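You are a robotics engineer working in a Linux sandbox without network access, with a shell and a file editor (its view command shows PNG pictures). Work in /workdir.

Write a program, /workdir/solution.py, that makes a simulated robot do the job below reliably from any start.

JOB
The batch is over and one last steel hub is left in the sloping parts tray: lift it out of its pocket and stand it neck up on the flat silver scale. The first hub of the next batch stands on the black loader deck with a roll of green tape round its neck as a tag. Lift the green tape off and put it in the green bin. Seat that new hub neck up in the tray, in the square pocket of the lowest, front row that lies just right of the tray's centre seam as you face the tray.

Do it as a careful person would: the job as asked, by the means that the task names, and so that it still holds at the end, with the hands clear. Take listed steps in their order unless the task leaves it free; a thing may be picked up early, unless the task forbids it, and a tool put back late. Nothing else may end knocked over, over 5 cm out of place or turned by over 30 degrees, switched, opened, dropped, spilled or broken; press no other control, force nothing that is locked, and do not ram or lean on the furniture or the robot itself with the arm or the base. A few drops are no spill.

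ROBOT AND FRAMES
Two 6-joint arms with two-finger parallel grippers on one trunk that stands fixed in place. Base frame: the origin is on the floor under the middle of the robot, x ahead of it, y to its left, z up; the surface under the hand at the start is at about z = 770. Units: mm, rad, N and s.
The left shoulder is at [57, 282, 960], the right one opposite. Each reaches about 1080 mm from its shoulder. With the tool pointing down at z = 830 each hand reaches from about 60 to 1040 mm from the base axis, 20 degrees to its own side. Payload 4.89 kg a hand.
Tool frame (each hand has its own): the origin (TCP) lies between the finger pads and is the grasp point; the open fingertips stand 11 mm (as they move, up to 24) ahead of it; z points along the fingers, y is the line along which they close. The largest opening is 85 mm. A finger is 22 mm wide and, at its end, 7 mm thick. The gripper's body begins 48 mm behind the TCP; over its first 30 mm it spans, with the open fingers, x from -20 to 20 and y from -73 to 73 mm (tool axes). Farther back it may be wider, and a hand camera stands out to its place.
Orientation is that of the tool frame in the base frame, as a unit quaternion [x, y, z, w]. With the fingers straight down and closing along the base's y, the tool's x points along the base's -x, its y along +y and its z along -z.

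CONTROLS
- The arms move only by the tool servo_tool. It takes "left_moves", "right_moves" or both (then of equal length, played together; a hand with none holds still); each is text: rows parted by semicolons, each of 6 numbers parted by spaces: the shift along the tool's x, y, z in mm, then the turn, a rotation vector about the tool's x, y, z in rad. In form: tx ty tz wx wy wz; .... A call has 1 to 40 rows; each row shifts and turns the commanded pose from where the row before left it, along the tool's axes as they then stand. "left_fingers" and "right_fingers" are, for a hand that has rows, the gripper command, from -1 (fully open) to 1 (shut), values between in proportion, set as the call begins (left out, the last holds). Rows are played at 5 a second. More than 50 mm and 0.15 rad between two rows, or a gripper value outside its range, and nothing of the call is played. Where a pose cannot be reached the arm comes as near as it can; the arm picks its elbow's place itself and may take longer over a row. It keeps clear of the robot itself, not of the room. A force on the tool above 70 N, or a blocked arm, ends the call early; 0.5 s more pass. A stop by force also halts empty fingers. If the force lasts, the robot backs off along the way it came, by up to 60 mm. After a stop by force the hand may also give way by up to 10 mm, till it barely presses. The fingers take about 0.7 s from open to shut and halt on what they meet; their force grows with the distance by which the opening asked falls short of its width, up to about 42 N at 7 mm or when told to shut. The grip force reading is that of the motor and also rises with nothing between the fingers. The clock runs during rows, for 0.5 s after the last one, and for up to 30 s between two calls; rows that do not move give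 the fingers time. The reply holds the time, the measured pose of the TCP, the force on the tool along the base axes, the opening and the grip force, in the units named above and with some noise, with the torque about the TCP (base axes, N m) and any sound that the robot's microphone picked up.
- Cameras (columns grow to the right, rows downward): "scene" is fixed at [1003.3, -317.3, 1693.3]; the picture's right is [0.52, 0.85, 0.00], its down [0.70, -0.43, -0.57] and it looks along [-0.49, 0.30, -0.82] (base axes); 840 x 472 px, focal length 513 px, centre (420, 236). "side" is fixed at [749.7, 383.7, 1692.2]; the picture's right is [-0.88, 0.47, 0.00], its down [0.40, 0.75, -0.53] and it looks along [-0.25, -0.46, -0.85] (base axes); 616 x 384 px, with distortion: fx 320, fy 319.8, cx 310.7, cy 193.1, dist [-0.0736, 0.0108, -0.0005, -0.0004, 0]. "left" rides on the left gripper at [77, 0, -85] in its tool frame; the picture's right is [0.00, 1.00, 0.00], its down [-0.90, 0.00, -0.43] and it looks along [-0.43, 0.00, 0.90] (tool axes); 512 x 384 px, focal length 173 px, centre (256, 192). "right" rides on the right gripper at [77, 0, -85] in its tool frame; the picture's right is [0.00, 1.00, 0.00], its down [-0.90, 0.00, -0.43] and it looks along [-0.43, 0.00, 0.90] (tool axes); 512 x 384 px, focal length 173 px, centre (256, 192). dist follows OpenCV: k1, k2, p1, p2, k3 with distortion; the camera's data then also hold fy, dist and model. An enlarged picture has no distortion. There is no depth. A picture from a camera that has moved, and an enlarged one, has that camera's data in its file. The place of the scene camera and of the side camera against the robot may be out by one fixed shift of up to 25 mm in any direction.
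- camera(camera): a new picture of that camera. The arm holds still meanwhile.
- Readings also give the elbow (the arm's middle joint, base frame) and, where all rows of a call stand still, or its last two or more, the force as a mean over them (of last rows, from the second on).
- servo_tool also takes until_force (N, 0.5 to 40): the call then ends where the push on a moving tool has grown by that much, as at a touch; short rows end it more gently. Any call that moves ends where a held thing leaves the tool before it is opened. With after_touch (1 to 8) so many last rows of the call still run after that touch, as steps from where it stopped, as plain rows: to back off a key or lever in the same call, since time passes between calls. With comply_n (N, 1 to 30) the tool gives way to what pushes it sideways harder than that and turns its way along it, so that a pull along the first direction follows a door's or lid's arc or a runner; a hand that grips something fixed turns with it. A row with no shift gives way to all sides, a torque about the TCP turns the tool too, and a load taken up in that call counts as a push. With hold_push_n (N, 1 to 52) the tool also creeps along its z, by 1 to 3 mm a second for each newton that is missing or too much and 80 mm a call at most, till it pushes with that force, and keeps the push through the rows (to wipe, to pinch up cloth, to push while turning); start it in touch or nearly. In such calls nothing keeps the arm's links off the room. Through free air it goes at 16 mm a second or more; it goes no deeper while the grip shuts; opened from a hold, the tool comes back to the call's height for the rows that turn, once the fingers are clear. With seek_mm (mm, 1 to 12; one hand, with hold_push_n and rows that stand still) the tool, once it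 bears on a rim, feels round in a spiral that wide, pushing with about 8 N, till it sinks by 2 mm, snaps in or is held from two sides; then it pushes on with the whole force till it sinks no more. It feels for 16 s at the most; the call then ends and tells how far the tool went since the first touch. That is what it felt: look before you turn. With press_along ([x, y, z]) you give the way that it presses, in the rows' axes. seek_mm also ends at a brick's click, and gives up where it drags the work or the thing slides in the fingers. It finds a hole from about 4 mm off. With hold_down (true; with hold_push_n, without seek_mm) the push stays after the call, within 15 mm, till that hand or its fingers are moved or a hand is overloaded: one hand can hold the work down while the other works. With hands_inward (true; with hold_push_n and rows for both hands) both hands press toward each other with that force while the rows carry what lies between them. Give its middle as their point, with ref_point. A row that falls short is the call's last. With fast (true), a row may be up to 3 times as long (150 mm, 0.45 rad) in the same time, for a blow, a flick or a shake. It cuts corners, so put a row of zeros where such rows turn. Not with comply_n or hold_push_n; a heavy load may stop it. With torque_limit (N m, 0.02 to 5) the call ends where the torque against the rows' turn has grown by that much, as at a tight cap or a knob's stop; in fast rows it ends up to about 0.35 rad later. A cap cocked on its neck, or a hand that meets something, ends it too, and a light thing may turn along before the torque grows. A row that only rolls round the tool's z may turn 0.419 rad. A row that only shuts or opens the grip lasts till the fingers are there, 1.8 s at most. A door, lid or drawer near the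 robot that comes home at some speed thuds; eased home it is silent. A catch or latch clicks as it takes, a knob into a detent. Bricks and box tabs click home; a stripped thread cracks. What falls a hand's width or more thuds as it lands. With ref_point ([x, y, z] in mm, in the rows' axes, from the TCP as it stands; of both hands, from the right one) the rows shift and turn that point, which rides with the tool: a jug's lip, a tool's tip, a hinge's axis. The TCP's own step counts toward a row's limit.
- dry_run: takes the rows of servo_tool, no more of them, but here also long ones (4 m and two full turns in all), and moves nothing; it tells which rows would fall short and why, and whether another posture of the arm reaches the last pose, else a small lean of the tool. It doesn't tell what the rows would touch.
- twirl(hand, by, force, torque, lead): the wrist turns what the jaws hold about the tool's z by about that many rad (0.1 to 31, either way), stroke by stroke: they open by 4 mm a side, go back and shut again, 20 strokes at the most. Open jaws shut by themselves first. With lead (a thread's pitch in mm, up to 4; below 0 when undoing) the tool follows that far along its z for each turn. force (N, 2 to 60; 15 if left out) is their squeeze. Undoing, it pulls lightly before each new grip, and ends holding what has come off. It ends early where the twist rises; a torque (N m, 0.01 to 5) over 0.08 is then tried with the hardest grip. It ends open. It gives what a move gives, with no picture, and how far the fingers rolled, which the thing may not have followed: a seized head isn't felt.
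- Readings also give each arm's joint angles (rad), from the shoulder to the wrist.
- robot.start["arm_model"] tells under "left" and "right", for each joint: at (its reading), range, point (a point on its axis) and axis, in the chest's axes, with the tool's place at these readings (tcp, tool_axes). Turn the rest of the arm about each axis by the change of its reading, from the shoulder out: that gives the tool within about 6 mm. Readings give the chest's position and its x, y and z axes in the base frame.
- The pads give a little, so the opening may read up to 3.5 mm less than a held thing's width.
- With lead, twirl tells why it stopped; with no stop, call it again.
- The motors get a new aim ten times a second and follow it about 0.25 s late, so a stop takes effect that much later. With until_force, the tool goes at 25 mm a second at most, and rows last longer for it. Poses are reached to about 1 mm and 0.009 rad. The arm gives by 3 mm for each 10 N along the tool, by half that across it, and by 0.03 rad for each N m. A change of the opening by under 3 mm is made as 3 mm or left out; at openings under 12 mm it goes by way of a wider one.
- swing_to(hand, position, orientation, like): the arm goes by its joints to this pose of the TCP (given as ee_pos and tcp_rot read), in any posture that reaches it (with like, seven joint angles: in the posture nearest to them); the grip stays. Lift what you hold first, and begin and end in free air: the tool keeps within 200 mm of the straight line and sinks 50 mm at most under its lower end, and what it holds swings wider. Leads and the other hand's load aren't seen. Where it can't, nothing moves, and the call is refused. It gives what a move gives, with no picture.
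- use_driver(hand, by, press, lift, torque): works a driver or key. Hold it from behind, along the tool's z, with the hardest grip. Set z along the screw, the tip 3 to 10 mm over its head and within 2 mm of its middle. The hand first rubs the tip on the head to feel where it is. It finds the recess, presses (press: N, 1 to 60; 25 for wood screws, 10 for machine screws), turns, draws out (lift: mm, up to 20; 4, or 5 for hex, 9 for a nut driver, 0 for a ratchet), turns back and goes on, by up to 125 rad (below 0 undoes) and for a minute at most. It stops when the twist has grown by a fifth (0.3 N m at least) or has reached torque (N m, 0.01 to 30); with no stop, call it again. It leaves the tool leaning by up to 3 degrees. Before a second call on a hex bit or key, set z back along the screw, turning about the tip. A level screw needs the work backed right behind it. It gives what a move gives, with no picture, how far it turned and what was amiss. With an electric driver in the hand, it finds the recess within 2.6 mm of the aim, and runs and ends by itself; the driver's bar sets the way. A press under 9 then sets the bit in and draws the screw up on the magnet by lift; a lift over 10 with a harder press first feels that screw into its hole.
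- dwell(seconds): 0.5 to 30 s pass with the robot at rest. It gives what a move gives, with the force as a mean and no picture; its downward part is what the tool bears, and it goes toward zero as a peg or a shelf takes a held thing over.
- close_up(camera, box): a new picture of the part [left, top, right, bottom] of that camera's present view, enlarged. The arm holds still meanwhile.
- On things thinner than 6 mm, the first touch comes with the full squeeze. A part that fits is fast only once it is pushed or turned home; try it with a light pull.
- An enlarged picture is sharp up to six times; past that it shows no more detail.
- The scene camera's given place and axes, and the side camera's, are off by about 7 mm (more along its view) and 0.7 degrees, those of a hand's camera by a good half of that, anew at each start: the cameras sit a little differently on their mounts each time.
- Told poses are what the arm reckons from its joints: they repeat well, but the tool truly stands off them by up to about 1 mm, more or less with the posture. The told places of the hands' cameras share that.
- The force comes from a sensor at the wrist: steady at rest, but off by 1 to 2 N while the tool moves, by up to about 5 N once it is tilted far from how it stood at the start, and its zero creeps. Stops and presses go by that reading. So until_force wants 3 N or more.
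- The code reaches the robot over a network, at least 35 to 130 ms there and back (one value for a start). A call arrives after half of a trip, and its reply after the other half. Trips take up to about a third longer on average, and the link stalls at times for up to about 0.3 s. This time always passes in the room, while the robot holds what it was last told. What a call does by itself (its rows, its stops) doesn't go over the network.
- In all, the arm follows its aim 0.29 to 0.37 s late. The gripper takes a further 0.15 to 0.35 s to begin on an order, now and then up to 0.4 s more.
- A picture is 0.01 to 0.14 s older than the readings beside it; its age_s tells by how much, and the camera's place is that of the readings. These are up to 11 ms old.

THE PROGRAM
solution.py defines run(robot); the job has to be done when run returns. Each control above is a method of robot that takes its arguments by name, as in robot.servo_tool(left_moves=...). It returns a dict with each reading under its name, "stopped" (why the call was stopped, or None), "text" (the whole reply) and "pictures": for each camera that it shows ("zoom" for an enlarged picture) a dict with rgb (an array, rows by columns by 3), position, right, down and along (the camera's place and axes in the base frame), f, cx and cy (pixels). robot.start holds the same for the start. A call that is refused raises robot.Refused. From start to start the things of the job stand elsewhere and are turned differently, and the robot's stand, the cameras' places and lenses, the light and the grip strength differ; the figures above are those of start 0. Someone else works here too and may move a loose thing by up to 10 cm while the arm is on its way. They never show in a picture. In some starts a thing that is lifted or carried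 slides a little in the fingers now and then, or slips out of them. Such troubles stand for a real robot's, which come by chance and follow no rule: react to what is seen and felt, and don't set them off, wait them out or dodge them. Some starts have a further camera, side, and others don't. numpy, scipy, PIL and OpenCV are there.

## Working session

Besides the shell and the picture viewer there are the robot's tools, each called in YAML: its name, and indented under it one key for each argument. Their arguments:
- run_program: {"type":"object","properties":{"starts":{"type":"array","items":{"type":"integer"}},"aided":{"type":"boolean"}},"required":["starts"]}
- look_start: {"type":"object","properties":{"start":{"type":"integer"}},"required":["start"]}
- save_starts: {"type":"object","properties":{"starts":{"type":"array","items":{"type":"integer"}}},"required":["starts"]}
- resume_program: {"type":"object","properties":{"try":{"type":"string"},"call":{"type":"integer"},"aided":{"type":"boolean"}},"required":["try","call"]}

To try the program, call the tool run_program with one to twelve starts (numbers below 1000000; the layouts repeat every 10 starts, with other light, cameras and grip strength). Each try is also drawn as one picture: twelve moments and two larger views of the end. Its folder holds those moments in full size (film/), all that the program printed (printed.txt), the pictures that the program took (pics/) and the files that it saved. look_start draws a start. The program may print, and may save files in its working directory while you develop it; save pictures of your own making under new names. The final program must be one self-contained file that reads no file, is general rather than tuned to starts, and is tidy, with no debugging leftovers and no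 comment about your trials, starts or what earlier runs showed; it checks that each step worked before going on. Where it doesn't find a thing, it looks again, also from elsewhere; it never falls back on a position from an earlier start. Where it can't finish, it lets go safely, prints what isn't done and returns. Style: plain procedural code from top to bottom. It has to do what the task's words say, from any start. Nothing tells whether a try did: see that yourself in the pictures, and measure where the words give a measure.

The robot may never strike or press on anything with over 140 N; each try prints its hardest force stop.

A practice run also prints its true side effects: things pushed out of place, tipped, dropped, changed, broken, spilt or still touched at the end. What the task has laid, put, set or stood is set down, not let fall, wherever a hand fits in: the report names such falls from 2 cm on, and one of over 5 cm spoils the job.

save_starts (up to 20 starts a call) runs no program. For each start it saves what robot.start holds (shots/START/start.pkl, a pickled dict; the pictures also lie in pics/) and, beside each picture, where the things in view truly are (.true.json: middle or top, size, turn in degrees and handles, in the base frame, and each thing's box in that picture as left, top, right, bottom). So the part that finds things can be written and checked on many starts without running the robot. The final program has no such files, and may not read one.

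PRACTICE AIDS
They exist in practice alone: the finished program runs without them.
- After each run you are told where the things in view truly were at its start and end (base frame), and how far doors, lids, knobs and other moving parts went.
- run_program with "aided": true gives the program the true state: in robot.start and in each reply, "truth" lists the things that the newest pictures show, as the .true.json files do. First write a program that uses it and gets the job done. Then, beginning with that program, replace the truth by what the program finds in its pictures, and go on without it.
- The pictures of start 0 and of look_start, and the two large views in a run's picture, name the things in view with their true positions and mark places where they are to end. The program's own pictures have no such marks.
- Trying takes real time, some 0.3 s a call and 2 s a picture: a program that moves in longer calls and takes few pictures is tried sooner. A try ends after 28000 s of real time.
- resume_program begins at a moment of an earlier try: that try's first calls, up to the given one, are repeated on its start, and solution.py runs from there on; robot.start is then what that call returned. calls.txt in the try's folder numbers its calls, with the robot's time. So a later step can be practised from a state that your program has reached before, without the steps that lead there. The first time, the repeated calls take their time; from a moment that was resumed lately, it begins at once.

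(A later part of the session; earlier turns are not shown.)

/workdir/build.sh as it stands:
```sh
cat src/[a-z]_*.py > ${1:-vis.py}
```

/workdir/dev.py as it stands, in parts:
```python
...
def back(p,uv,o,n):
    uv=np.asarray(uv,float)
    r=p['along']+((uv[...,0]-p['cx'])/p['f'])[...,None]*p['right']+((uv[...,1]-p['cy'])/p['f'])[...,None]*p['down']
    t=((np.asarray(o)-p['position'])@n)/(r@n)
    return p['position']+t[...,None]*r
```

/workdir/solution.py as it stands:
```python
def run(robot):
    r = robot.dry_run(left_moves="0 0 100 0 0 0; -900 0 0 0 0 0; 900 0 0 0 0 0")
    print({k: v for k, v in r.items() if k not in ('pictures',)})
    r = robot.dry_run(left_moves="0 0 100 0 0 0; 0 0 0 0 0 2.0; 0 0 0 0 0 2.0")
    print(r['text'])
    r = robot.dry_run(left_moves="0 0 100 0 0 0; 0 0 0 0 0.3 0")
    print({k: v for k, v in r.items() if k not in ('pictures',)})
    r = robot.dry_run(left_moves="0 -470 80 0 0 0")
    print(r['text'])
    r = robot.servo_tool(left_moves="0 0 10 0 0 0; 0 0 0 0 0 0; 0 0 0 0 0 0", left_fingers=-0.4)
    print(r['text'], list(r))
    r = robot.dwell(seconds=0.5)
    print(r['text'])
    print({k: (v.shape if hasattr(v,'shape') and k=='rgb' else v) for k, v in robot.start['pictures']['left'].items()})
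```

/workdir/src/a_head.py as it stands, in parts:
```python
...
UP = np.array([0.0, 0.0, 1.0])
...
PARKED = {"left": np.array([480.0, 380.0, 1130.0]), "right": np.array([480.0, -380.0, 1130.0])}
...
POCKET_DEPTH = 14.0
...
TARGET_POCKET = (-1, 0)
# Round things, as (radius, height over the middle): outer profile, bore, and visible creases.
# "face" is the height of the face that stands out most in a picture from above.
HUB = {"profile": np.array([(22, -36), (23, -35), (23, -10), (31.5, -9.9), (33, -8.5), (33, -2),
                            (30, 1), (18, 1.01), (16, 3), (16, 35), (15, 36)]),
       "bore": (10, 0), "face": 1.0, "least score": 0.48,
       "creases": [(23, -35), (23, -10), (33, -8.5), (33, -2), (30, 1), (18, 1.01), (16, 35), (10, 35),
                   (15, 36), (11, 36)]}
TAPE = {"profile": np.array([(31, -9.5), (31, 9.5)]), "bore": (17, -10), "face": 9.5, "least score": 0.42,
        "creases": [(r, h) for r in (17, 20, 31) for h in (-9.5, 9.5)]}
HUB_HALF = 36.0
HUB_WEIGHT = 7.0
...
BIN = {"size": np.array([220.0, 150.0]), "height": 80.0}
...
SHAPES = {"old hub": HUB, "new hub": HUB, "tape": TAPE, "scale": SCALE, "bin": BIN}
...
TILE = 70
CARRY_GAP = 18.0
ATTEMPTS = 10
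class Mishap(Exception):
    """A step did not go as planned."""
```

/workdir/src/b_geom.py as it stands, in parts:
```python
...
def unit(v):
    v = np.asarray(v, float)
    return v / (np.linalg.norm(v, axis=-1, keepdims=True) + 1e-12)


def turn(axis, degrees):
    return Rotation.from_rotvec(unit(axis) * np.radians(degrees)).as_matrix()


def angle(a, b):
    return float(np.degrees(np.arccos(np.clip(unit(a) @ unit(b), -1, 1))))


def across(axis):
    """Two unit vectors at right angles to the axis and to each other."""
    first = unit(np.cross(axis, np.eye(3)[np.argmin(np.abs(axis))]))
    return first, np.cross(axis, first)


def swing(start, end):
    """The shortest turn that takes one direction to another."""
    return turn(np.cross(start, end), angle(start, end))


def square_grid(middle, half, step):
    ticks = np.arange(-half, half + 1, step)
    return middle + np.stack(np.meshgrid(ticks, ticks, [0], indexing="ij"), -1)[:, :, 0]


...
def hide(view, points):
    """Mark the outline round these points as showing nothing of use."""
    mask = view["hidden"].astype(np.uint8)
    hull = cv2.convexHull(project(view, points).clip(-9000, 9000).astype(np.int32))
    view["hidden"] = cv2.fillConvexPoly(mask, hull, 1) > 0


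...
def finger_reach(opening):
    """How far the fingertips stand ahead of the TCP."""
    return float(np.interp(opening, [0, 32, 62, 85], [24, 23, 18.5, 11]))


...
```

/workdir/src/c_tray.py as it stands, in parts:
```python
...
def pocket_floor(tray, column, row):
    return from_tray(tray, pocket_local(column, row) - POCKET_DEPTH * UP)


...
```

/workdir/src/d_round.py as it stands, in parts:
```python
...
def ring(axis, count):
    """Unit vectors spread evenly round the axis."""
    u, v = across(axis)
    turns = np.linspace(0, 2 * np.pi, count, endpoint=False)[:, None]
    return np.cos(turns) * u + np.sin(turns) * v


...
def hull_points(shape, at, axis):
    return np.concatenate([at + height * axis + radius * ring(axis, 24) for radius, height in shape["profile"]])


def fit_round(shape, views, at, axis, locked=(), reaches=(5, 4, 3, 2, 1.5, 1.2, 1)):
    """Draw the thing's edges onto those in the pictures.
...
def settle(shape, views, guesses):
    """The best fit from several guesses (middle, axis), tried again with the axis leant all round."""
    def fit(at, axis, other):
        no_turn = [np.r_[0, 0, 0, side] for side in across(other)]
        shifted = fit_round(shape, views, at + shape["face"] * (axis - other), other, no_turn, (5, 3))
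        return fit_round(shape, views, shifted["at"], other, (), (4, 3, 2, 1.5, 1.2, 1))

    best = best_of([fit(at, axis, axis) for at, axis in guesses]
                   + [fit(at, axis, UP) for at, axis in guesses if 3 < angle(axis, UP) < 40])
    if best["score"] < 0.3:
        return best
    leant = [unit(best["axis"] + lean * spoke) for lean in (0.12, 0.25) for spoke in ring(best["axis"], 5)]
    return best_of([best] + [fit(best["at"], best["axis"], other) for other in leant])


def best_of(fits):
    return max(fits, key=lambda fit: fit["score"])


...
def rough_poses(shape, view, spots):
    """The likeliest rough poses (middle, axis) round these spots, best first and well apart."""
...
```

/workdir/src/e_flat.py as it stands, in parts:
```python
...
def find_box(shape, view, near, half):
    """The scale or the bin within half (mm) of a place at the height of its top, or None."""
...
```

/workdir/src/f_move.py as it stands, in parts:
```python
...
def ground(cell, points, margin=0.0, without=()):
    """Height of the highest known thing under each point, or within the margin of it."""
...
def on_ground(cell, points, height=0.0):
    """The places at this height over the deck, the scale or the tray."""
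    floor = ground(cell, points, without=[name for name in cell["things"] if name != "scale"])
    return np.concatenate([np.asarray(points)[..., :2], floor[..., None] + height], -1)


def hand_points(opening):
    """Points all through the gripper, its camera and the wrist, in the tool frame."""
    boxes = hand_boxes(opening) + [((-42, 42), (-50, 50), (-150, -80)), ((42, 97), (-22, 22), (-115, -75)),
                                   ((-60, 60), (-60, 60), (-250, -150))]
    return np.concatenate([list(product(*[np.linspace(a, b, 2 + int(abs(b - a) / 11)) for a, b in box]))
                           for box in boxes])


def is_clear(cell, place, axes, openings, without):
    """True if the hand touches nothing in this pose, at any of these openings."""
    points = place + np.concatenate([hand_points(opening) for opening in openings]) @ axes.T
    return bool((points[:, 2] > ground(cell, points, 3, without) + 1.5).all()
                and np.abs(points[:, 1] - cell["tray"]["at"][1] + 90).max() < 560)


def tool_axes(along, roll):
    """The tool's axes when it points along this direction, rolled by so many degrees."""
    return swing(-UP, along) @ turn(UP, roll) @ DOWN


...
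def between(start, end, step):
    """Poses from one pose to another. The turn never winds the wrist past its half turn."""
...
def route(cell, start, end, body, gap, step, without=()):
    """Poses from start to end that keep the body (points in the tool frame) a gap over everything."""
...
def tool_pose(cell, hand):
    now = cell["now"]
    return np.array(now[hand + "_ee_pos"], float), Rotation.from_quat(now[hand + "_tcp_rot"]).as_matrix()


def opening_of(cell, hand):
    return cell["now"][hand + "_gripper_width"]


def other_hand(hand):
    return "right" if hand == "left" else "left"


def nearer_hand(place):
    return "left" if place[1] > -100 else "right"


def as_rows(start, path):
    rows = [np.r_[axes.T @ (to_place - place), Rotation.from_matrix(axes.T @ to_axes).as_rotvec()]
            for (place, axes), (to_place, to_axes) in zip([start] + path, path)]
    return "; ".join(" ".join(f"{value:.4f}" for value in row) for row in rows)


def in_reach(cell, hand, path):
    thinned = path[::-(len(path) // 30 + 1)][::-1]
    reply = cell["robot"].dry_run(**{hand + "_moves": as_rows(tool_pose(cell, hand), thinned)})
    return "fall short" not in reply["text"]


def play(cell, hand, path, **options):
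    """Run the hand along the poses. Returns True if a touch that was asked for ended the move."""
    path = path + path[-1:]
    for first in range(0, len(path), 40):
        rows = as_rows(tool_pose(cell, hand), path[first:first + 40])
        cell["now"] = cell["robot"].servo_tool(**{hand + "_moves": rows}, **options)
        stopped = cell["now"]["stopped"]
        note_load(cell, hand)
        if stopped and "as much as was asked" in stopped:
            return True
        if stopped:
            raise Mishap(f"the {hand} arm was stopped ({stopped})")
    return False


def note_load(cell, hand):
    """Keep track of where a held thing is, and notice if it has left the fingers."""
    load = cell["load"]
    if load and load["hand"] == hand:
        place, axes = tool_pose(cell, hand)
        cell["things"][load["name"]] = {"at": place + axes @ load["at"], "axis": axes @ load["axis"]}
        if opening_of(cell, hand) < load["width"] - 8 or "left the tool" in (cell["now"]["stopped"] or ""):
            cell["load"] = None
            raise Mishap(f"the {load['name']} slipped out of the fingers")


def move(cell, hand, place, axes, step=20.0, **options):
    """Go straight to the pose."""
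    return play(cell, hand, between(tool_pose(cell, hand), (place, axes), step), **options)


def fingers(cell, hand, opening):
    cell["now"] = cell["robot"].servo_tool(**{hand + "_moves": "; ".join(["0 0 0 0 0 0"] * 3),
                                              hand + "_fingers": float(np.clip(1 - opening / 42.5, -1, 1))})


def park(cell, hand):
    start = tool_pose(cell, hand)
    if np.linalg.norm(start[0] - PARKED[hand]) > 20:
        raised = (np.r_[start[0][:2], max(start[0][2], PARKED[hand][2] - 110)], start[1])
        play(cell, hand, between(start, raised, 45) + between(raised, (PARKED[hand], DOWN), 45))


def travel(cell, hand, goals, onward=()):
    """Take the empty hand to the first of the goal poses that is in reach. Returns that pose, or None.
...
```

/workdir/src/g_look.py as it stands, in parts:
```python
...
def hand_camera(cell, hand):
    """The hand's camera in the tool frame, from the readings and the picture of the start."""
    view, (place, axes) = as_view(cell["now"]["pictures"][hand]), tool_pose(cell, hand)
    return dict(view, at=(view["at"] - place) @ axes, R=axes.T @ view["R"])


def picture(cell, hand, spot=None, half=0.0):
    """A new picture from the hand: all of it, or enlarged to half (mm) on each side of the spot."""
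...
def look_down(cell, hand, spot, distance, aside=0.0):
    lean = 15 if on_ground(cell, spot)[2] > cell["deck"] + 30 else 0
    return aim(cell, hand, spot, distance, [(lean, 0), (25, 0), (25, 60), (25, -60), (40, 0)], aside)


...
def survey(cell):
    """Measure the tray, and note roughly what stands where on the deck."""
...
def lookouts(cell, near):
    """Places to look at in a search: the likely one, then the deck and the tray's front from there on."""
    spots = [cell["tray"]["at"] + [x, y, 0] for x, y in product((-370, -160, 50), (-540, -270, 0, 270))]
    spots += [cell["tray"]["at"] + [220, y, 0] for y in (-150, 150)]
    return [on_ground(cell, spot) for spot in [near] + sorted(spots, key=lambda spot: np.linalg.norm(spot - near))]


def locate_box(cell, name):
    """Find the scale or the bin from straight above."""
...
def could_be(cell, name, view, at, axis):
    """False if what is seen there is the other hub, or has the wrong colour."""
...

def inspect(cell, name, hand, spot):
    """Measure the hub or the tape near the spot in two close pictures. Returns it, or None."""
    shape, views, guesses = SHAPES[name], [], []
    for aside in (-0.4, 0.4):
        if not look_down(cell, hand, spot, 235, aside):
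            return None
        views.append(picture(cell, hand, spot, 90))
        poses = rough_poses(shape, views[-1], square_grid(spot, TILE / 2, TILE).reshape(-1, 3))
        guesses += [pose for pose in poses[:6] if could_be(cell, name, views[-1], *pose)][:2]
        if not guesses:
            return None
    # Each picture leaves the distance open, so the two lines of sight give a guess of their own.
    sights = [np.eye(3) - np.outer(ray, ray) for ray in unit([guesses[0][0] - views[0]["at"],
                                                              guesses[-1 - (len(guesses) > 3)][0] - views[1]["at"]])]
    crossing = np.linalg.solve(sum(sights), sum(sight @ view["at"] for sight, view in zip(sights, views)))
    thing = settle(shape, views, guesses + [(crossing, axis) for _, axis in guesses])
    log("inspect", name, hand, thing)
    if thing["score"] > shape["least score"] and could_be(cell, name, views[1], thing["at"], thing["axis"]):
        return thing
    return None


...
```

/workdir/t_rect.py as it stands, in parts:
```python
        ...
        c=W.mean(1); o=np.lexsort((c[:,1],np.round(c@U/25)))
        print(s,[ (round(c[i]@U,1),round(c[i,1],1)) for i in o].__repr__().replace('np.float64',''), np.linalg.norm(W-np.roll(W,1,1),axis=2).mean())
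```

```bash
cd /workdir && python3 - <<'E'
p='src/g_look.py'; s=open(p).read()
i=s.index("def inspect(")
s=s[:i]+'''def candidates(cell, name, view, spot, half):
    """Rough poses of the hub or the tape within half (mm) of the spot, best first."""
    shape, grid = SHAPES[name], square_grid(spot, half - TILE / 2, TILE).reshape(-1, 3)
    tiles = np.concatenate([on_ground(cell, grid, height) for height in shape["heights"]] + [[spot]])
    return [pose for pose in rough_poses(shape, view, tiles)[:10] if could_be(cell, name, view, *pose)]


def inspect(cell, name, hand, spot):
    """Measure the hub or the tape near the spot in two close pictures. Returns it, or None."""
    views, poses = [], []
    for aside in (-0.4, 0.4):
        if not look_down(cell, hand, spot, 235, aside):
            return None
        views.append(picture(cell, hand, spot, 90))
        poses.append(candidates(cell, name, views[-1], spot, TILE)[:2])
        if not any(poses):
            return None
    guesses = poses[0] + poses[1]
    if all(poses):
        # One picture leaves the distance open; it is where the two lines of sight cross.
        lines = unit([found[0][0] - view["at"] for found, view in zip(poses, views)])
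        off_line = [np.eye(3) - np.outer(line, line) for line in lines]
        crossing = np.linalg.solve(sum(off_line), sum(off @ view["at"] for off, view in zip(off_line, views)))
        guesses += [(crossing, found[0][1]) for found in poses]
    thing = settle(SHAPES[name], views, guesses)
    log("inspect", name, hand, thing)
    if thing["score"] > SHAPES[name]["least score"] and could_be(cell, name, views[1], thing["at"], thing["axis"]):
        return thing
    return None


def search(cell, name, near):
    """Look over the deck and the tray for a hub or the tape. Returns it, or None."""
    for spot in lookouts(cell, near):
        if not look_down(cell, nearer_hand(spot), spot, 340):
            continue
        view = picture(cell, nearer_hand(spot), spot, 175)
        fits = [settle(SHAPES[name], [view], [pose]) for pose in candidates(cell, name, view, spot, 3.5 * TILE)[:4]]
        log("lookout", name, spot, [(fit["at"], round(fit["score"], 2)) for fit in fits])
        for fit in sorted(fits, key=lambda fit: -fit["score"])[:2]:
            if fit["score"] > SHAPES[name]["least score"] - 0.08:
                thing = inspect(cell, name, nearer_hand(fit["at"]), fit["at"])
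                if thing:
                    return thing
    return None


def locate(cell, name, hand):
    """Find a hub or the tape where it was last, or else by a search from there on."""
    known = cell["things"].get(name)
    thing = known and inspect(cell, name, hand, known["at"])
    thing = thing or search(cell, name, (known or cell["tray"])["at"])
    if not thing:
        raise Mishap(f"the {name} is not to be found")
    cell["things"][name] = thing
    if name == "tape" and abs(thing["at"][2] - cell["deck"] - 46) < 8 and angle(thing["axis"], UP) < 10:
        cell["things"]["new hub"] = {"at": thing["at"] - 10 * UP, "axis": UP}
    return thing
'''
open(p,'w').write(s)
p='src/a_head.py'; s=open(p).read()
s=s.replace('''"face": 1.0, "least score": 0.48,''','''"face": 1.0, "heights": (24, 36), "least score": 0.48,''').replace('''"face": 9.5, "least score": 0.42,
        "creases"''','''"face": 9.5,
        "heights": (12, 29, 46), "least score": 0.42,
        "creases"''').replace('''# "face" is the height of the face that stands out most in a picture from above.''','''# "face" is the height of the face that stands out most from above, "heights" are those at which the
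# middle can come to rest over the ground, and "least score" is the poorest fit that is believed.''')
open(p,'w').write(s)
p='src/f_move.py'; s=open(p).read()
s=s.replace('''            cell["load"] = None
            raise Mishap''','''            cell["things"][load["name"]]["at"] = on_ground(cell, place, SHAPES[load["name"]]["heights"][0])
            cell["load"] = None
            raise Mishap''')
open(p,'w').write(s)
p='src/d_round.py'; s=open(p).read()
s=s.replace('''    if best["score"] < 0.3:
        return best
''','''    if best["score"] < 0.25:
        return best
''')
open(p,'w').write(s)
E
cat > src/h_handle.py <<'E'


# ---------------------------------------------------------------- taking, carrying and setting down

def grasp(point, along, closing, width, depth, room=13):
    """The fingers on both sides of a point, their tips the depth beyond it and the room off it."""
    closing = unit(closing - (closing @ along) * along)
    return {"place": point + along * (depth - finger_reach(width)), "point": point,
            "axes": np.stack([np.cross(closing, along), closing, along], 1),
            "width": width, "opening": min(width + 2 * room, 85)}


def grasps(name, thing):
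    """Ways to take the thing, the best first."""
    at, axis = thing["at"], thing["axis"]
    tilt, towards = angle(axis, UP), unit(axis * [1, 1, 0] + [1e-6, 0, 0])
    level = np.cross(UP, towards)

    def rolled(*rolls):
        return [tool_axes(-axis, roll)[:, 1] for roll in rolls]

    def from_side(point, width, leans):
        return [grasp(point, turn(level, lean) @ -UP, side * level, width, 10) for lean in leans for side in (1, -1)]

    if name == "tape":
        if tilt > 25:
            faces = [grasp(at + 24 * UP, -UP, side * axis, 19, 8, 8) for side in (1, -1) if tilt > 70]
            return faces + from_side(at, 62, (min(tilt, 30), 0))
        return ([grasp(at, -axis, closing, 62, 5.5) for closing in rolled(0, 30, -30, 60, -60, 90, -90)]
                + [grasp(at + 22 * spoke, -axis, side * spoke, 18, 3, 5) for spoke in ring(axis, 12) for side in (1, -1)])
    # Pads that close along the slope keep a leaning hub from swinging between them.
    if tilt < 25:
        return [grasp(at + 18 * axis, -axis, closing, 32, 14) for closing in rolled(90, -90, 60, -60, 30, -30, 0)]
    leans = sorted({min(lean, tilt) for lean in (45, 35, 25, 15, 5, -5, -15) if tilt - lean < 96}, reverse=True)
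    return from_side(at + 24 * axis, 32, leans) + from_side(at - 5 * axis, 66, (0, 20, -20))


def approach(cell, name, hand):
    """Bring an open hand, this one if it can, to just short of a clear grasp. Returns hand and grasp."""
    thing = cell["things"][name]
    stack = [other for other, body in cell["things"].items()
             if other not in ("scale", "bin") and np.linalg.norm((body["at"] - thing["at"])[:2]) < 15]
    ways = [way for way in grasps(name, thing)
            if way["axes"][0, 0] < 0.7 and all(is_clear(cell, way["place"] - back * way["axes"][:, 2], way["axes"],
                                                        (way["opening"], way["width"]), stack) for back in (0, 20, 40, 60))]
    log("ways", len(ways))
    for way, taker in product(ways[:8], (hand, other_hand(hand))) if angle(thing["axis"], UP) > 25 else \
            [(way, taker) for taker in (hand, other_hand(hand)) for way in ways[:8]]:
        ahead = 60 * way["axes"][:, 2]
        if travel(cell, taker, [(way["place"] - ahead, way["axes"])], [ahead]):
            fingers(cell, taker, way["opening"])
            return taker, way
    raise Mishap(f"no hand can get at the {name}")


def drift(cell, name, hand):
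    """How far the thing stands from where it was measured, by a new picture from the hand."""
    thing, shape = cell["things"][name], SHAPES[name]
    view = picture(cell, hand, thing["at"], 60)
    sight = unit(thing["at"] - view["at"])
    locked = [np.r_[0, 0, 0, side] for side in across(thing["axis"])] + [np.r_[UP, 0, 0, 0]]
    seen = best_of([fit_round(shape, [view], thing["at"] + shift, thing["axis"], locked)
                    for shift in [np.zeros(3), *(4 * ring(UP, 4))]])
    log("drift", name, seen["at"] - thing["at"], seen["score"])
    if seen["score"] < shape["least score"] - 0.08:
        raise Mishap(f"the {name} is no longer where it was")
    return seen["at"] - thing["at"]


def weight_on(cell, hand):
    return -cell["now"].get(hand + "_mean force", cell["now"][hand + "_wrist_force"])[2]


def pick_up(cell, name, hand):
    """Take the thing and lift it clear of what it rests on."""
    hand, way = approach(cell, name, hand)
    thing, axes = cell["things"][name], way["axes"]
    shift = drift(cell, name, hand)
    if move(cell, hand, way["place"] + shift, axes, 5, until_force=8):
        raise Mishap(f"the fingers met something on the way to the {name}")
    shift = drift(cell, name, hand)
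    move(cell, hand, way["place"] + shift, axes)
    fingers(cell, hand, way["opening"])
    tare = weight_on(cell, hand)
    fingers(cell, hand, 0)
    log("closed", opening_of(cell, hand), way["width"], cell["now"][hand + "_gripper_force"])
    if abs(opening_of(cell, hand) - way["width"]) > 6:
        fingers(cell, hand, way["opening"])
        raise Mishap(f"the fingers did not close on the {name} as planned")
    place, axes = tool_pose(cell, hand)
    cell["load"] = {"name": name, "hand": hand, "width": way["width"], "opening": way["opening"],
                    "at": (thing["at"] + shift - place) @ axes, "axis": thing["axis"] @ axes}
    if name == "tape":
        lift = 58 * unit(UP + thing["axis"] * (angle(thing["axis"], UP) < 60))
    elif angle(thing["axis"], UP) < 25:
        sunk = on_ground(cell, thing["at"], HUB_HALF)[2] - thing["at"][2]
        lift = (max(sunk, 0) + CARRY_GAP) * thing["axis"]
    else:
        # High enough for the hub to swing upright under the fingers.
        rise = ground(cell, way["point"], 45, [name]) + 74 - way["point"][2]
        lift = rise * UP + 8 * thing["axis"] * [1, 1, 0]
    if move(cell, hand, place + lift, axes, 5, until_force=25):
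        raise Mishap(f"the {name} is caught on something")
    fingers(cell, hand, 0)
    weight = weight_on(cell, hand) - tare
    log("weight", weight)
    if (weight > HUB_WEIGHT / 2) != (name != "tape"):
        raise Mishap(f"the hand does not bear the weight of the {name} alone")
    check_load(cell)


def check_load(cell):
    """See how the held thing sits between the fingers now: it may have slid or swung."""
    load = cell["load"]
    shape, hand = SHAPES[load["name"]], load["hand"]
    note_load(cell, hand)
    place, axes = tool_pose(cell, hand)
    at, axis = place + axes @ load["at"], axes @ load["axis"]
    view = picture(cell, hand, at, 70)
    closing, pivot = axes[:, 1], place + 10 * axes[:, 2]
    locked = [np.r_[closing, 0, 0, 0], np.r_[0, 0, 0, np.cross(axis, closing)]]
    fits = []
    for swings, slides in (((0,), (0, 4, 8)), (range(-20, 21, 5), (0, 4, 8, 12, 17)), (range(-120, 121, 8), (0, 6, 12))):
        for degrees, slide in product(swings, slides):
            swung = turn(closing, degrees)
            fits.append(fit_round(shape, [view], pivot + swung @ (at - pivot) - slide * UP, swung @ axis, locked))
        if best_of(fits)["score"] > 0.58:
            break
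    seen = best_of(fits)
    log("load", (seen["at"] - place) @ axes, seen["axis"] @ axes, round(seen["score"], 2), len(fits), "was", load["at"])
    if seen["score"] > shape["least score"]:
        load.update(at=(seen["at"] - place) @ axes, axis=seen["axis"] @ axes)
    note_load(cell, hand)


def load_points(load):
    return hull_points(SHAPES[load["name"]], load["at"], load["axis"])


def carry(cell, at, attitudes, without=()):
    """Carry the load low over the ground till its middle is at the place, in the first attitude in reach."""
    load = cell["load"]
    hand, body = load["hand"], np.concatenate([load_points(load), hand_points(load["width"])[::7]])
    for axes in attitudes:
        path = route(cell, tool_pose(cell, hand), (at - axes @ load["at"], axes), body, CARRY_GAP - 3, 18,
                     [load["name"], *without])
        if in_reach(cell, hand, path + [(path[-1][0] + 35 * axes[:, 2], axes)]):
            play(cell, hand, path)
            return
    raise Mishap(f"the {hand} hand cannot carry the {load['name']} there")


def holding(cell, axis, rolls):
    """Attitudes of the tool that keep the load's axis in this direction."""
    plain = [tool_axes(-axis, roll) for roll in rolls]
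    return [swing(axes @ cell["load"]["axis"], axis) @ axes for axes in plain]


def lower(cell, direction, distance, force=5):
    """Let the load down till it rests. Returns how far it went, or None if it met nothing."""
    hand = cell["load"]["hand"]
    place, axes = tool_pose(cell, hand)
    touched = move(cell, hand, place + distance * direction, axes, 3, until_force=force)
    return float((tool_pose(cell, hand)[0] - place) @ direction) if touched else None


def release(cell):
    """Open the fingers and draw them back."""
    load, cell["load"] = cell["load"], None
    fingers(cell, load["hand"], load["opening"])
    place, axes = tool_pose(cell, load["hand"])
    move(cell, load["hand"], place - 60 * axes[:, 2], axes, 12)
    fingers(cell, load["hand"], 85)


def set_down(cell, floor):
    """Set the load down on what lies under it at this height, and let go."""
    place, axes = tool_pose(cell, cell["load"]["hand"])
    gap = (place + load_points(cell["load"]) @ axes.T)[:, 2].min() - floor
    went = lower(cell, -UP, gap + 14)
    log("set down", gap, went)
    if went is None:
        raise Mishap("there is nothing to set the load on")
    release(cell)


def free_spot(cell, near):
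    """The nearest place on the deck, in reach of both hands, with room all round it."""
    spots = square_grid(cell["tray"]["at"] - [250, 80, 0], 260, 10).reshape(-1, 3)
    spots = spots[np.abs(spots[:, 0] - cell["tray"]["at"][0] + 250) < 130]
    for room in (85, 65, 50):
        free = spots[ground(cell, spots, room, [cell["load"]["name"]]) == cell["deck"]]
        if len(free):
            return on_ground(cell, free[np.linalg.norm((free - near)[:, :2], axis=1).argmin()])
    raise Mishap("there is no free place on the deck")


def put_aside(cell):
    """Turn the load as near upright as the hand can, and set it on a free part of the deck."""
    load = cell["load"]
    hand = load["hand"]
    for _ in range(3):
        place, axes = tool_pose(cell, hand)
        pivot, tilt = place + 10 * axes[:, 2], angle(axes @ load["axis"], UP)
        for degrees in np.arange(min(tilt, 90), 6, -8):
            turned = turn(np.cross(axes @ load["axis"], UP), degrees) @ axes
            goal = (pivot - 10 * turned[:, 2], turned)
            if (angle(turned[:, 2], -UP) < 50 and is_clear(cell, goal[0] - 10 * UP, turned, [load["width"]], [load["name"]])
                    and in_reach(cell, hand, between((place, axes), goal, 5))):
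                move(cell, hand, *goal, 2)
                check_load(cell)
                break
        else:
            break
    place, axes = tool_pose(cell, hand)
    spot = free_spot(cell, place + axes @ load["at"])
    hang = ((load["at"] - load_points(load)) @ axes[2]).max()
    upright = tool_axes(-UP, 0)
    carry(cell, spot + (hang + CARRY_GAP) * UP, [turn(UP, yaw) @ axes for yaw in (0, 30, -30, 60, -60)])
    set_down(cell, spot[2])


def let_go(cell):
    """After a mishap: set down what is held, open the hands and lift them clear."""
    try:
        if cell["load"]:
            lower(cell, -UP, 160)
            release(cell)
    except (Mishap, cell["robot"].Refused):
        cell["load"] = None
    for hand in PARKED:
        place, axes = tool_pose(cell, hand)
        if place[2] < PARKED[hand][2] - 150 or opening_of(cell, hand) < 80:
            cell["now"] = cell["robot"].servo_tool(**{hand + "_moves": as_rows((place, axes), [
                (place - 12 * k * axes[:, 2], axes) for k in range(1, 7)])})
            fingers(cell, hand, 85)
    cell["now"] = cell["robot"].dwell(seconds=3)
E
cat > src/i_job.py <<'E'


# ---------------------------------------------------------------- the job

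def hover_over(cell, name, height, attitudes):
    """Carry the load to a height over the scale's pan or the bin's middle, and follow it if it has moved."""
    load, things, rise = cell["load"], cell["things"], 0
    for _ in range(6):
        box = things[name]
        carry(cell, box["goal"] + (height + rise) * UP, attitudes(box))
        view = picture(cell, load["hand"])
        hide(view, hull_points(SHAPES[load["name"]], things[load["name"]]["at"], things[load["name"]]["axis"]))
        seen = find_box(SHAPES[name], view, box["at"], 160)
        log("hover", name, seen and (seen["goal"], seen["yaw"]))
        if seen is None:
            rise += 60
            if rise > 130:
                break
            continue
        things[name] = seen
        if not rise and np.linalg.norm(seen["goal"] - box["goal"]) < 9 and angle(seen["R"][:, 0], box["R"][:, 0]) % 170 < 10:
            return
        rise = 0
    raise Mishap(f"the {name} is not where it was")


def put_on_scale(cell):
    hover_over(cell, "scale", HUB_HALF + CARRY_GAP, lambda scale: holding(cell, UP, (90, 0, -90)))
    check_load(cell)
    if angle(cell["things"]["old hub"]["axis"], UP) > 5:
        carry(cell, cell["things"]["scale"]["goal"] + (HUB_HALF + CARRY_GAP) * UP, holding(cell, UP, (90, 0, -90)))
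    set_down(cell, cell["things"]["scale"]["at"][2])


def put_in_bin(cell):
    """The hand is wider than the bin's short side, so the fingers line up with its long side."""
    load = cell["load"]
    hang = (load_points(load) - load["at"])[:, 2].max()
    hover_over(cell, "bin", hang + CARRY_GAP,
               lambda box: [tool_axes(-UP, roll) for roll in sorted((box["yaw"] - 90, box["yaw"] + 90), key=abs)])
    place, axes = tool_pose(cell, load["hand"])
    if move(cell, load["hand"], place - (BIN["height"] - 10) * UP, axes, 5, until_force=8):
        raise Mishap("the hand met something on its way into the bin")
    set_down(cell, cell["deck"] + 3)


def seat_of_pocket(cell):
    """The middle and the axis of a hub that is seated in the target pocket."""
    normal = cell["tray"]["R"][:, 2]
    return pocket_floor(cell["tray"], *TARGET_POCKET) + HUB_HALF * normal, normal


def put_in_pocket(cell):
    load, (seat, normal) = cell["load"], seat_of_pocket(cell)
    hand, rolls = load["hand"], (90, -90, 60, 30, 0)
    carry(cell, seat + (POCKET_DEPTH + CARRY_GAP) * normal, holding(cell, normal, rolls))
    for nudge in ([0, 0, 0], [1.5, 0, 0], [-1.5, 0, 0], [0, 1.5, 0], [0, -1.5, 0]):
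        check_load(cell)
        axes = tool_pose(cell, hand)[1]
        axes = swing(axes @ load["axis"], normal) @ axes
        above = seat + cell["tray"]["R"] @ nudge + (POCKET_DEPTH + 6) * normal - axes @ load["at"]
        move(cell, hand, above + 6 * normal, axes, 5)
        move(cell, hand, above, axes, 5)
        went = lower(cell, -normal, POCKET_DEPTH + 14, 8)
        log("pocket", went, cell["now"][hand + "_wrist_force"])
        if went is not None and went > POCKET_DEPTH + 2:
            release(cell)
            return
        move(cell, hand, above + 10 * normal, axes, 5)
    put_aside(cell)
    raise Mishap("the new hub would not go into its pocket")


def is_on_scale(cell, hub):
    locate_box(cell, "scale")
    off = hub["at"] - cell["things"]["scale"]["goal"] - HUB_HALF * UP
    log("on scale", off, angle(hub["axis"], UP))
    return angle(hub["axis"], UP) < 6 and np.linalg.norm(off[:2]) < 35 and abs(off[2]) < 7


def is_in_bin(cell, tape):
    locate_box(cell, "bin")
    box = cell["things"]["bin"]
    off = (tape["at"] - box["at"]) @ box["R"]
    log("in bin", off)
    return bool((np.abs(off[:2]) < BIN["size"] / 2 - 10).all()) and off[2] < -35


def is_seated(cell, hub):
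    seat, normal = seat_of_pocket(cell)
    off = (hub["at"] - seat) @ cell["tray"]["R"]
    log("seated", off, angle(hub["axis"], normal))
    return angle(hub["axis"], normal) < 3.5 and np.linalg.norm(off[:2]) < 6 and abs(off[2]) < 3


def bring(cell, name, destination, put, is_in_place, put_already=False):
    """Take the thing to its place and see that it is there, starting over after any mishap."""
    trouble = None
    for _ in range(ATTEMPTS):
        try:
            if destination and destination not in cell["things"]:
                locate_box(cell, destination)
            hand = nearer_hand(cell["things"][destination]["at"] if destination else seat_of_pocket(cell)[0])
            thing = locate(cell, name, hand)
            if put_already and is_in_place(cell, thing):
                return
            put_already = False
            pick_up(cell, name, hand)
            load = cell["load"]
            fit_to_place = name == "tape" or (angle(load["axis"], -UP) < 12 and load["at"][2] < 43)
            if load["hand"] == hand and fit_to_place:
                put(cell)
                put_already = True
            else:
                put_aside(cell)
        except (Mishap, cell["robot"].Refused) as mishap:
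            trouble, put_already = mishap, False
            print(f"Starting over with the {name}: {mishap}")
            log("MISHAP", mishap)
            let_go(cell)
    raise Mishap(trouble or f"the {name} would not stay in its place")


def run(robot):
    cell = {"robot": robot, "now": robot.start, "things": {}, "mounts": {}, "load": None}
    cell["cameras"] = {hand: hand_camera(cell, hand) for hand in PARKED}
    steps = [("stand the old hub on the scale", "old hub", "scale", put_on_scale, is_on_scale),
             ("put the tape in the bin", "tape", "bin", put_in_bin, is_in_bin),
             ("seat the new hub in its pocket", "new hub", None, put_in_pocket, is_seated)]
    left_to_do = [step[0] for step in steps]
    try:
        survey(cell)
        for words, *step in steps:
            bring(cell, *step)
            left_to_do.remove(words)
        left_to_do = [steps[0][0]]
        bring(cell, *steps[0][1:], put_already=True)
        left_to_do = []
        for hand in PARKED:
            park(cell, hand)
    except (Mishap, robot.Refused) as mishap:
        print(f"Stopped: {mishap}")
        let_go(cell)
    print("Not done: " + "; ".join(left_to_do) if left_to_do else "The job is done.")
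E
cat > src/z_log.py <<'E'


np.set_printoptions(precision=2, suppress=True, linewidth=250)
_LOG = []
def log(*a):
    if not _LOG: _LOG.append(open('log.txt', 'w'))
    print(*a, file=_LOG[0], flush=True)
E
sh build.sh solution.py; sh build.sh; python3 -c "import solution"; wc solution.py
```

```text
 1340  8089 63322 solution.py
```

run_program:
  starts: [23,24]

```text
start 23: the program ran to its end; ended at 207 s after 144 calls; force stops 0; side effects: none; picture: runs/007_start23/film.png
truly, at the start (base frame, mm): steel hub middle [827.0, 266.0, 866.0], turned 180.0 degrees; parts scale pan top [528.0, 180.0, 788.0], turned -90.0 degrees; insulating tape middle [560.0, -30.0, 816.0], turned -90.0 degrees; green parts bin middle [504.0, -290.0, 810.0], turned 62.0 degrees; steel hub middle [560.0, -30.0, 806.0], turned -90.0 degrees; middle front tray pocket top [839.0, 54.0, 832.0], turned -46.0 degrees; red bore plug middle [480.0, 360.0, 787.0], turned -90.0 degrees; parts scale middle [510.0, 180.0, 779.0], turned -90.0 degrees; parts scale tare button middle [424.0, 125.0, 789.0], slid to -0.0 (shut 0.0, open 2.0)
truly, at the end (base frame, mm): steel hub middle [530.0, 177.0, 824.0], turned 179.0 degrees; parts scale pan top [528.0, 180.0, 788.0], turned -90.0 degrees; insulating tape middle [509.0, -285.0, 783.0], turned -27.0 degrees; green parts bin middle [504.0, -290.0, 810.0], turned 62.0 degrees; steel hub middle [831.0, 54.0, 867.0], turned -91.0 degrees; middle front tray pocket top [839.0, 54.0, 832.0], turned -46.0 degrees; red bore plug middle [480.0, 360.0, 787.0], turned -90.0 degrees; parts scale middle [510.0, 180.0, 779.0], turned -90.0 degrees; parts scale tare button middle [424.0, 125.0, 789.0], slid to -0.0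 (shut 0.0, open 2.0)
truly, parts that move: parts scale tare button slides from 0 (shut) to 2 (open) mm: -0 at the start, -0 to -0 on the way, -0 at the end
The job is done.

start 24: the program ran to its end; ended at 327 s after 210 calls; force stops 0; side effects: none; picture: runs/007_start24/film.png
truly, at the start (base frame, mm): steel hub middle [827.0, 266.0, 866.0], turned 180.0 degrees; parts scale pan top [528.0, 180.0, 788.0], turned -90.0 degrees; insulating tape middle [560.0, -30.0, 816.0], turned -90.0 degrees; green parts bin middle [467.0, -381.0, 810.0], turned 81.0 degrees; steel hub middle [560.0, -30.0, 806.0], turned -90.0 degrees; middle front tray pocket top [839.0, 54.0, 832.0], turned -46.0 degrees; parts scale middle [510.0, 180.0, 779.0], turned -90.0 degrees; parts scale tare button middle [424.0, 125.0, 789.0], slid to -0.0 (shut 0.0, open 2.0); red bore plug middle [480.0, 360.0, 787.0], turned -90.0 degrees
truly, at the end (base frame, mm): steel hub middle [526.0, 179.0, 824.0], turned 180.0 degrees; parts scale pan top [528.0, 180.0, 788.0], turned -90.0 degrees; insulating tape middle [473.0, -382.0, 783.0], turned -9.0 degrees; green parts bin middle [467.0, -381.0, 810.0], turned 81.0 degrees; steel hub middle [831.0, 55.0, 867.0], turned -90.0 degrees; middle front tray pocket top [839.0, 54.0, 832.0], turned -46.0 degrees; red bore plug middle [480.0, 360.0, 787.0], turned -90.0 degrees; parts scale middle [510.0, 180.0, 779.0], turned -90.0 degrees; parts scale tare button middle [424.0, 125.0, 789.0], slid to -0.0 (shut 0.0, open 2.0)
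truly, parts that move: parts scale tare button slides from 0 (shut) to 2 (open) mm: -0 at the start, -0 to -0 on the way, -0 at the end
The job is done.
```

```bash
cd /workdir && wc -l src/*; sed 's/array//g; s/np.float64//g' runs/007_start24/log.txt | cut -c1-200
```

```text
   62 src/a_head.py
  138 src/b_geom.py
  163 src/c_tray.py
  154 src/d_round.py
   71 src/e_flat.py
  164 src/f_move.py
  200 src/g_look.py
  237 src/h_handle.py
  144 src/i_job.py
    7 src/z_log.py
 1340 total
tray [835.79 109.76 845.55] 0.19486464366804912 {'left': ([ 2.38,  0.5 , -0.07, -0.  ,  0.01, -0.  ]), 'right': ([ 1.47, -1.14,  3.75,  0.  ,  0.01, -0.01])}
survey {'scale': ([511.79, 179.76, 788.05]), 'tape': ([562.58, -22.25, 818.05]), 'new hub': ([562.58, -22.25, 808.05]), 'small thing 3': ([481.71, 361.64, 770.05]), 'bin': ([ 471.79, -380.24,  850.05]
lookout old hub [835.79 109.76 845.55] [(([826.28, 265.91, 867.64]), 0.53), (([905.48, 259.49, 921.41]), 0.24), (([911.32, -38.07, 918.26]), 0.24), (([962.01, 313.5 , 918.88]), 0.19)]
inspect old hub left {'at': ([827.71, 266.52, 866.36]), 'axis': ([-0.24, -0.01,  0.97]), 'score': 0.5155897025407693}
ways 7
drift old hub [-0.46 -0.6   0.  ] 0.5656056954927294
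drift old hub [-0.55 -0.33  0.  ] 0.5382756139965154
closed 31.9 32 34.0
weight 7.19
load [ 0.72 -0.13 26.71] [-0.02 -0.   -1.  ] 0.65 3 was [ 0.03 -0.13 27.36]
hover scale (([525.79, 179.76, 788.05]), 0)
hover scale (([529.79, 179.76, 788.05]), 0)
load [ 0.76 -0.13 26.66] [-0.02 -0.   -1.  ] 0.67 3 was [ 0.72 -0.13 26.71]
set down 18.349210992573376 17.700000000000045
inspect old hub left {'at': ([526.34, 180.06, 823.56]), 'axis': ([ 0.02, -0.01,  1.  ]), 'score': 0.4792298507596369}
lookout old hub [525.63 179.24 788.05] [(([525.75, 180.68, 824.51]), 0.57), (([531.22, 181.09, 792.87]), 0.5), (([681.81, 346.4 , 799.27]), 0.48), (([689.31, 353.77, 786.57]), 0.56)]
inspect old hub left {'at': ([526.39, 180.07, 824.01]), 'axis': ([ 0.02, -0.01,  1.  ]), 'score': 0.4820346651778005}
scale [511.79 179.76 788.05] 0 [529.79 179.76 788.05]
on scale [-3.4   0.31 -0.04] 1.2308077052631157
inspect tape right {'at': ([560.99, -29.25, 816.07]), 'axis': ([ 0.04, -0.01,  1.  ]), 'score': 0.45868223532112656}
ways 25
drift tape [-0.06  0.14  0.  ] 0.4454917679609715
drift tape [-0.3  -0.04  0.  ] 0.4598446376034285
closed 61.9 62 33.2
weight 1.01
load [-2.28  0.12 15.54] [ 0.07  0.   -1.  ] 0.45 141 was [-0.02  0.11 13.83]
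hover bin (([ 467.79, -380.24,  850.05]), -9)
set down 22.67491964092244 26.200000000000045
inspect tape right {'at': ([ 474.73, -381.76,  782.39]), 'axis': ([-0.01,  0.02,  1.  ]), 'score': 0.45202741508368777}
bin [ 471.79 -380.24  850.05] -9 [ 471.79 -380.24  850.05]
in bin [  3.15  -1.04 -67.66]
inspect new hub left {'at': ([560.63, -29.34, 805.83]), 'axis': ([-0.01, -0.01,  1.  ]), 'score': 0.47504347636439714}
lookout new hub [560.99 -29.25 770.05] [(([560.29, -28.71, 800.51]), 0.43), (([564.93, -28.87, 779.31]), 0.46), (([714.99,  43.88, 846.02]), 0.31), (([698.26,  67.8 , 794.24]), 0.21)]
inspect new hub left {'at': ([560.35, -29.59, 806.57]), 'axis': ([ 0.01, -0.01,  1.  ]), 'score': 0.5215987086098756}
ways 7
drift new hub [-0.55 -0.38 -0.  ] 0.6673970009417356
drift new hub [-0.73 -0.47 -0.  ] 0.7024341258277071
closed 31.9 32 34.2
weight 7.6000000000000005
load [ 0.68 -0.03 27.14] [-0.01  0.   -1.  ] 0.72 3 was [ 0.19 -0.03 27.43]
load [ 0.77 -0.04 27.2 ] [-0.02  0.   -1.  ] 0.62 3 was [ 0.68 -0.03 27.14]
pocket 19.09982389405095 [-1.0, 0.8, -3.6]
inspect new hub left {'at': ([831.11,  55.72, 867.01]), 'axis': ([-0.26, -0.  ,  0.97]), 'score': 0.5187616677119098}
seated [ 0.57  1.94 -0.09] 0.12223021684286245
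inspect old hub left {'at': ([526.46, 180.1 , 823.26]), 'axis': ([ 0.02, -0.01,  1.  ]), 'score': 0.4587923239388945}
lookout old hub [526.39 180.07 788.05] [(([525.84, 180.39, 824.4 ]), 0.58), (([530.95, 180.53, 792.69]), 0.49), (([681.33, 345.63, 800.5 ]), 0.49), (([690.92, 355.05, 783.72]), 0.58)]
inspect old hub left {'at': ([526.42, 180.16, 823.61]), 'axis': ([ 0.02, -0.01,  1.  ]), 'score': 0.4592750885373473}
inspect old hub left {'at': ([702.66, 334.86, 803.47]), 'axis': ([ 0.21,  0.29, -0.93]), 'score': 0.3187232883438528}
lookout old hub [465.79 109.76 788.05] [(([525.33, 180.75, 823.25]), 0.41), (([667.63, 329.39, 800.78]), 0.43), (([673.07, 336.61, 810.09]), 0.47), (([410.17, 146.71, 804.68]), 0.28)]
inspect old hub left {'at': ([700.9 , 333.49, 804.37]), 'axis': ([ 0.17,  0.44, -0.88]), 'score': 0.2887865863927372}
inspect old hub left {'at': ([698.74, 364.87, 807.24]), 'axis': ([ 0.28, -0.23, -0.93]), 'score': 0.26141126346843724}
lookout old hub [675.79 109.76 770.05] [(([698.85, 315.34, 815.07]), 0.4), (([713.1 , 330.19, 790.72]), 0.58), (([715.19, 315.85, 790.59]), 0.31), (([730.76, 296.73, 811.9 ]), 0.25)]
inspect old hub left {'at': ([698.82, 327.95, 811.19]), 'axis': ([-0.12,  0.07, -0.99]), 'score': 0.26398476478504695}
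lookout old hub [465.79 379.76 770.05] [(([527.19, 182.15, 825.43]), 0.51), (([342.33, 512.28, 792.17]), 0.41), (([519.53, 223.94, 830.09]), 0.24), (([501.49, 217.48, 854.51]), 0.27)]
inspect old hub left {'at': ([526.29, 180.23, 823.49]), 'axis': ([ 0.02, -0.01,  1.  ]), 'score': 0.48914367640299294}
scale [511.79 179.76 788.05] 0 [529.79 179.76 788.05]
on scale [-3.5   0.47 -0.56] 1.347947480132195
```

View /workdir/runs/007_start24/film.png

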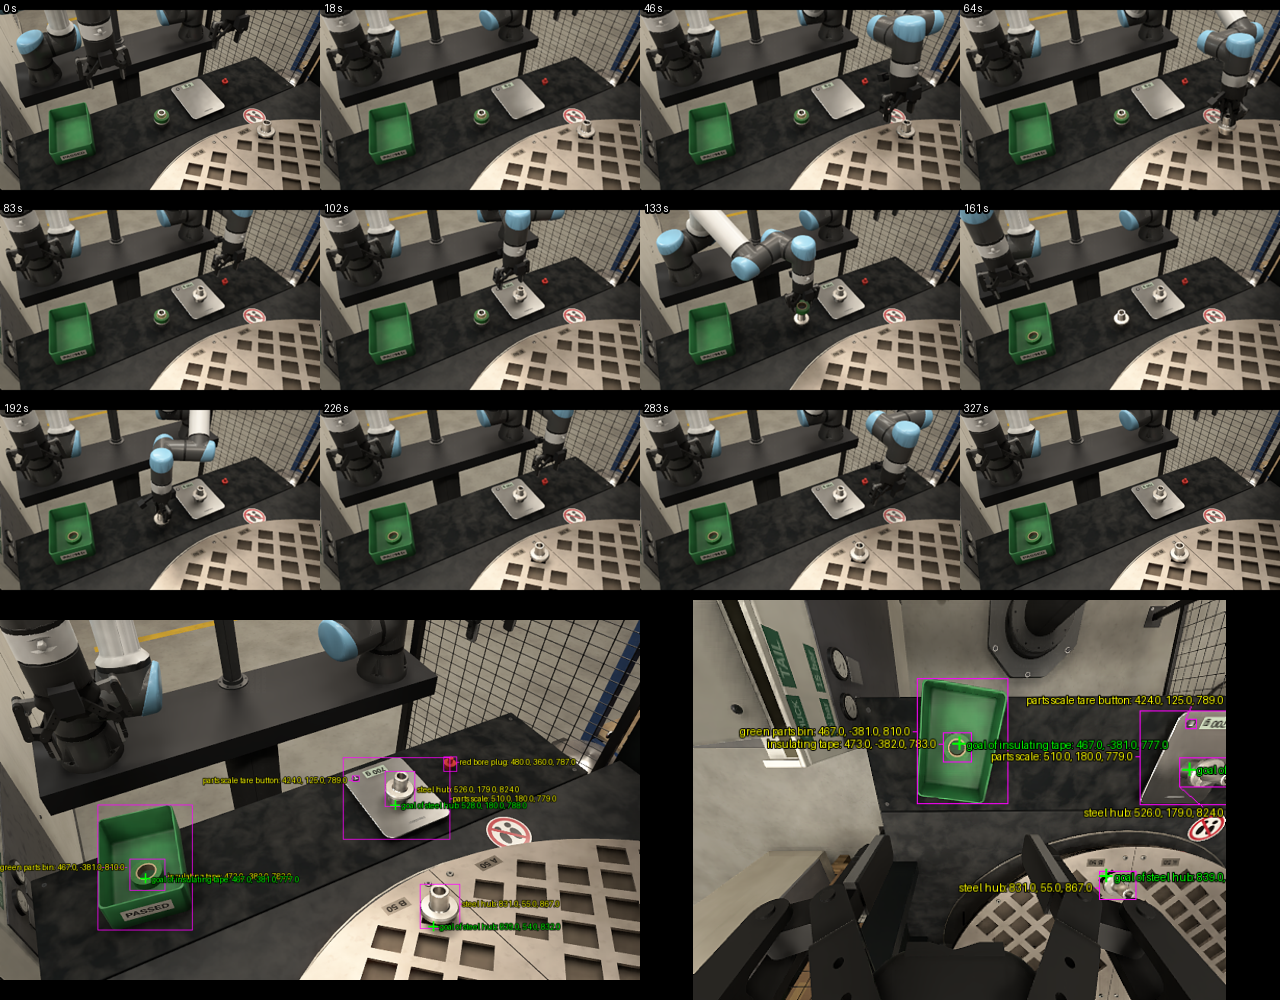

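```bash
cd /workdir && ls runs/007_start24/pics | head -12; cat runs/007_start24/pics/$(ls runs/007_start24/pics | grep zoom | grep json | head -1); echo; head -30 runs/007_start24/calls.txt | tr '\n' ';'; df -h . | tail -1; sed 's/array//g; s/np.float64//g' runs/007_start23/log.txt | grep -E "^(tray|inspect)" | cut -c1-200
```

```text
000_left.json
000_left.png
000_right.json
000_right.png
000_scene.json
000_scene.png
000_side.json
000_side.png
003_left.json
003_left.png
004_right.json
004_right.png
{"position": [816.3, 79.8, 1108.5], "right": [-0.9661, 0.0003, -0.2584], "down": [-0.1112, 0.9019, 0.4172], "along": [0.2332, 0.4317, -0.8713], "f": 288.0, "cx": 258.5, "cy": 272.6, "age_s": 0.119}
1 2.1 s servo_tool;2 4.2 s servo_tool;3 4.3 s camera;4 4.3 s camera;5 4.4 s camera;6 4.6 s dry_run;7 8.3 s servo_tool;8 8.3 s camera;9 8.4 s close_up;10 8.5 s dry_run;11 11.8 s servo_tool;12 11.9 s close_up;13 12.0 s dry_run;14 15.1 s servo_tool;15 15.1 s close_up;16 18.4 s servo_tool;17 18.5 s dry_run;18 23.0 s servo_tool;19 23.0 s close_up;20 23.1 s dry_run;21 25.2 s servo_tool;22 25.2 s close_up;23 29.4 s servo_tool;24 29.5 s dry_run;25 33.0 s servo_tool;26 33.0 s close_up;27 40.6 s dry_run;28 43.3 s servo_tool;29 43.3 s close_up;30 44.1 s dry_run;/dev/vda        252G  2.2G   79G   3% /
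tray [834.93 108.93 846.15] 0.25269870910030434 {'left': ([-0.32, -0.97, -2.59,  0.  ,  0.01, -0.01]), 'right': ([-0.02,  1.29, -4.21,  0.  ,  0.  ,  0.  ])}
inspect old hub left {'at': ([826.91, 265.37, 867.09]), 'axis': ([-0.24, -0.01,  0.97]), 'score': 0.5448114008713218}
inspect old hub left {'at': ([529.89, 176.31, 824.91]), 'axis': ([ 0.02, -0.01,  1.  ]), 'score': 0.5109177861635731}
inspect tape right {'at': ([560.45, -30.76, 817.95]), 'axis': ([ 0., -0.,  1.]), 'score': 0.5096676049084042}
inspect tape right {'at': ([ 508.91, -285.45,  784.92]), 'axis': ([-0.01, -0.  ,  1.  ]), 'score': 0.5359424922607228}
inspect new hub left {'at': ([560.01, -30.51, 807.43]), 'axis': ([ 0., -0.,  1.]), 'score': 0.5527056283679584}
inspect new hub left {'at': ([830.1 ,  53.99, 867.58]), 'axis': ([-0.24, -0.01,  0.97]), 'score': 0.5451008783697584}
inspect old hub left {'at': ([529.88, 176.36, 825.26]), 'axis': ([-0.01, -0.01,  1.  ]), 'score': 0.5436199373412552}
```

```bash
cd /workdir && python3 - <<'E'
p='src/f_move.py'; s=open(p).read()
s=s.replace("    path = path + path[-1:]\n","    path = path + path[-1:] * 4\n")
open(p,'w').write(s)
E
cat > src/z_log.py <<'E'


import pickle
np.set_printoptions(precision=2, suppress=True, linewidth=250)
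_LOG = []
_CELL = {}
def log(*a):
    if not _LOG: _LOG.append(open('log.txt', 'w'))
    t = _CELL['cell']['now']['time'] if _CELL else 0
    print(('%.0f ' % t + ' '.join(str(x) for x in a)).replace('array', '').replace('np.float64', ''), file=_LOG[0], flush=True)
_picture = picture
def picture(cell, hand, spot=None, half=0.0):
    _CELL['cell'] = cell
    v = _picture(cell, hand, spot, half)
    _CELL['n'] = _CELL.get('n', 0) + 1
    small = {k: x for k, x in v.items() if k not in ('grey', 'rgb', 'hidden')}
    small.update(png=cv2.imencode('.png', v['rgb'])[1], hid=np.packbits(v['hidden']), spot=spot, half=half, time=cell['now']['time'], tool=tool_pose(cell, hand),
                 cell={k: cell.get(k) for k in ('tray', 'deck', 'things', 'load')})
    with open('views.pkl', 'ab') as f: pickle.dump(small, f)
    return v
E
cat >> devlib.py <<'E'
def views(run):
    out=[]
    with open(f'runs/{run}/views.pkl','rb') as f:
        while True:
            try: v=pickle.load(f)
            except EOFError: break
            v['rgb']=cv2.imdecode(v['png'],1); v['hidden']=np.unpackbits(v['hid']).reshape(v['rgb'].shape[:2])>0
            v['grey']=cv2.GaussianBlur(v['rgb'].astype(np.float32).mean(2),(0,0),0.8); out.append(v)
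    return out
E
sh build.sh solution.py; sh build.sh
```

```text
(no output)
```

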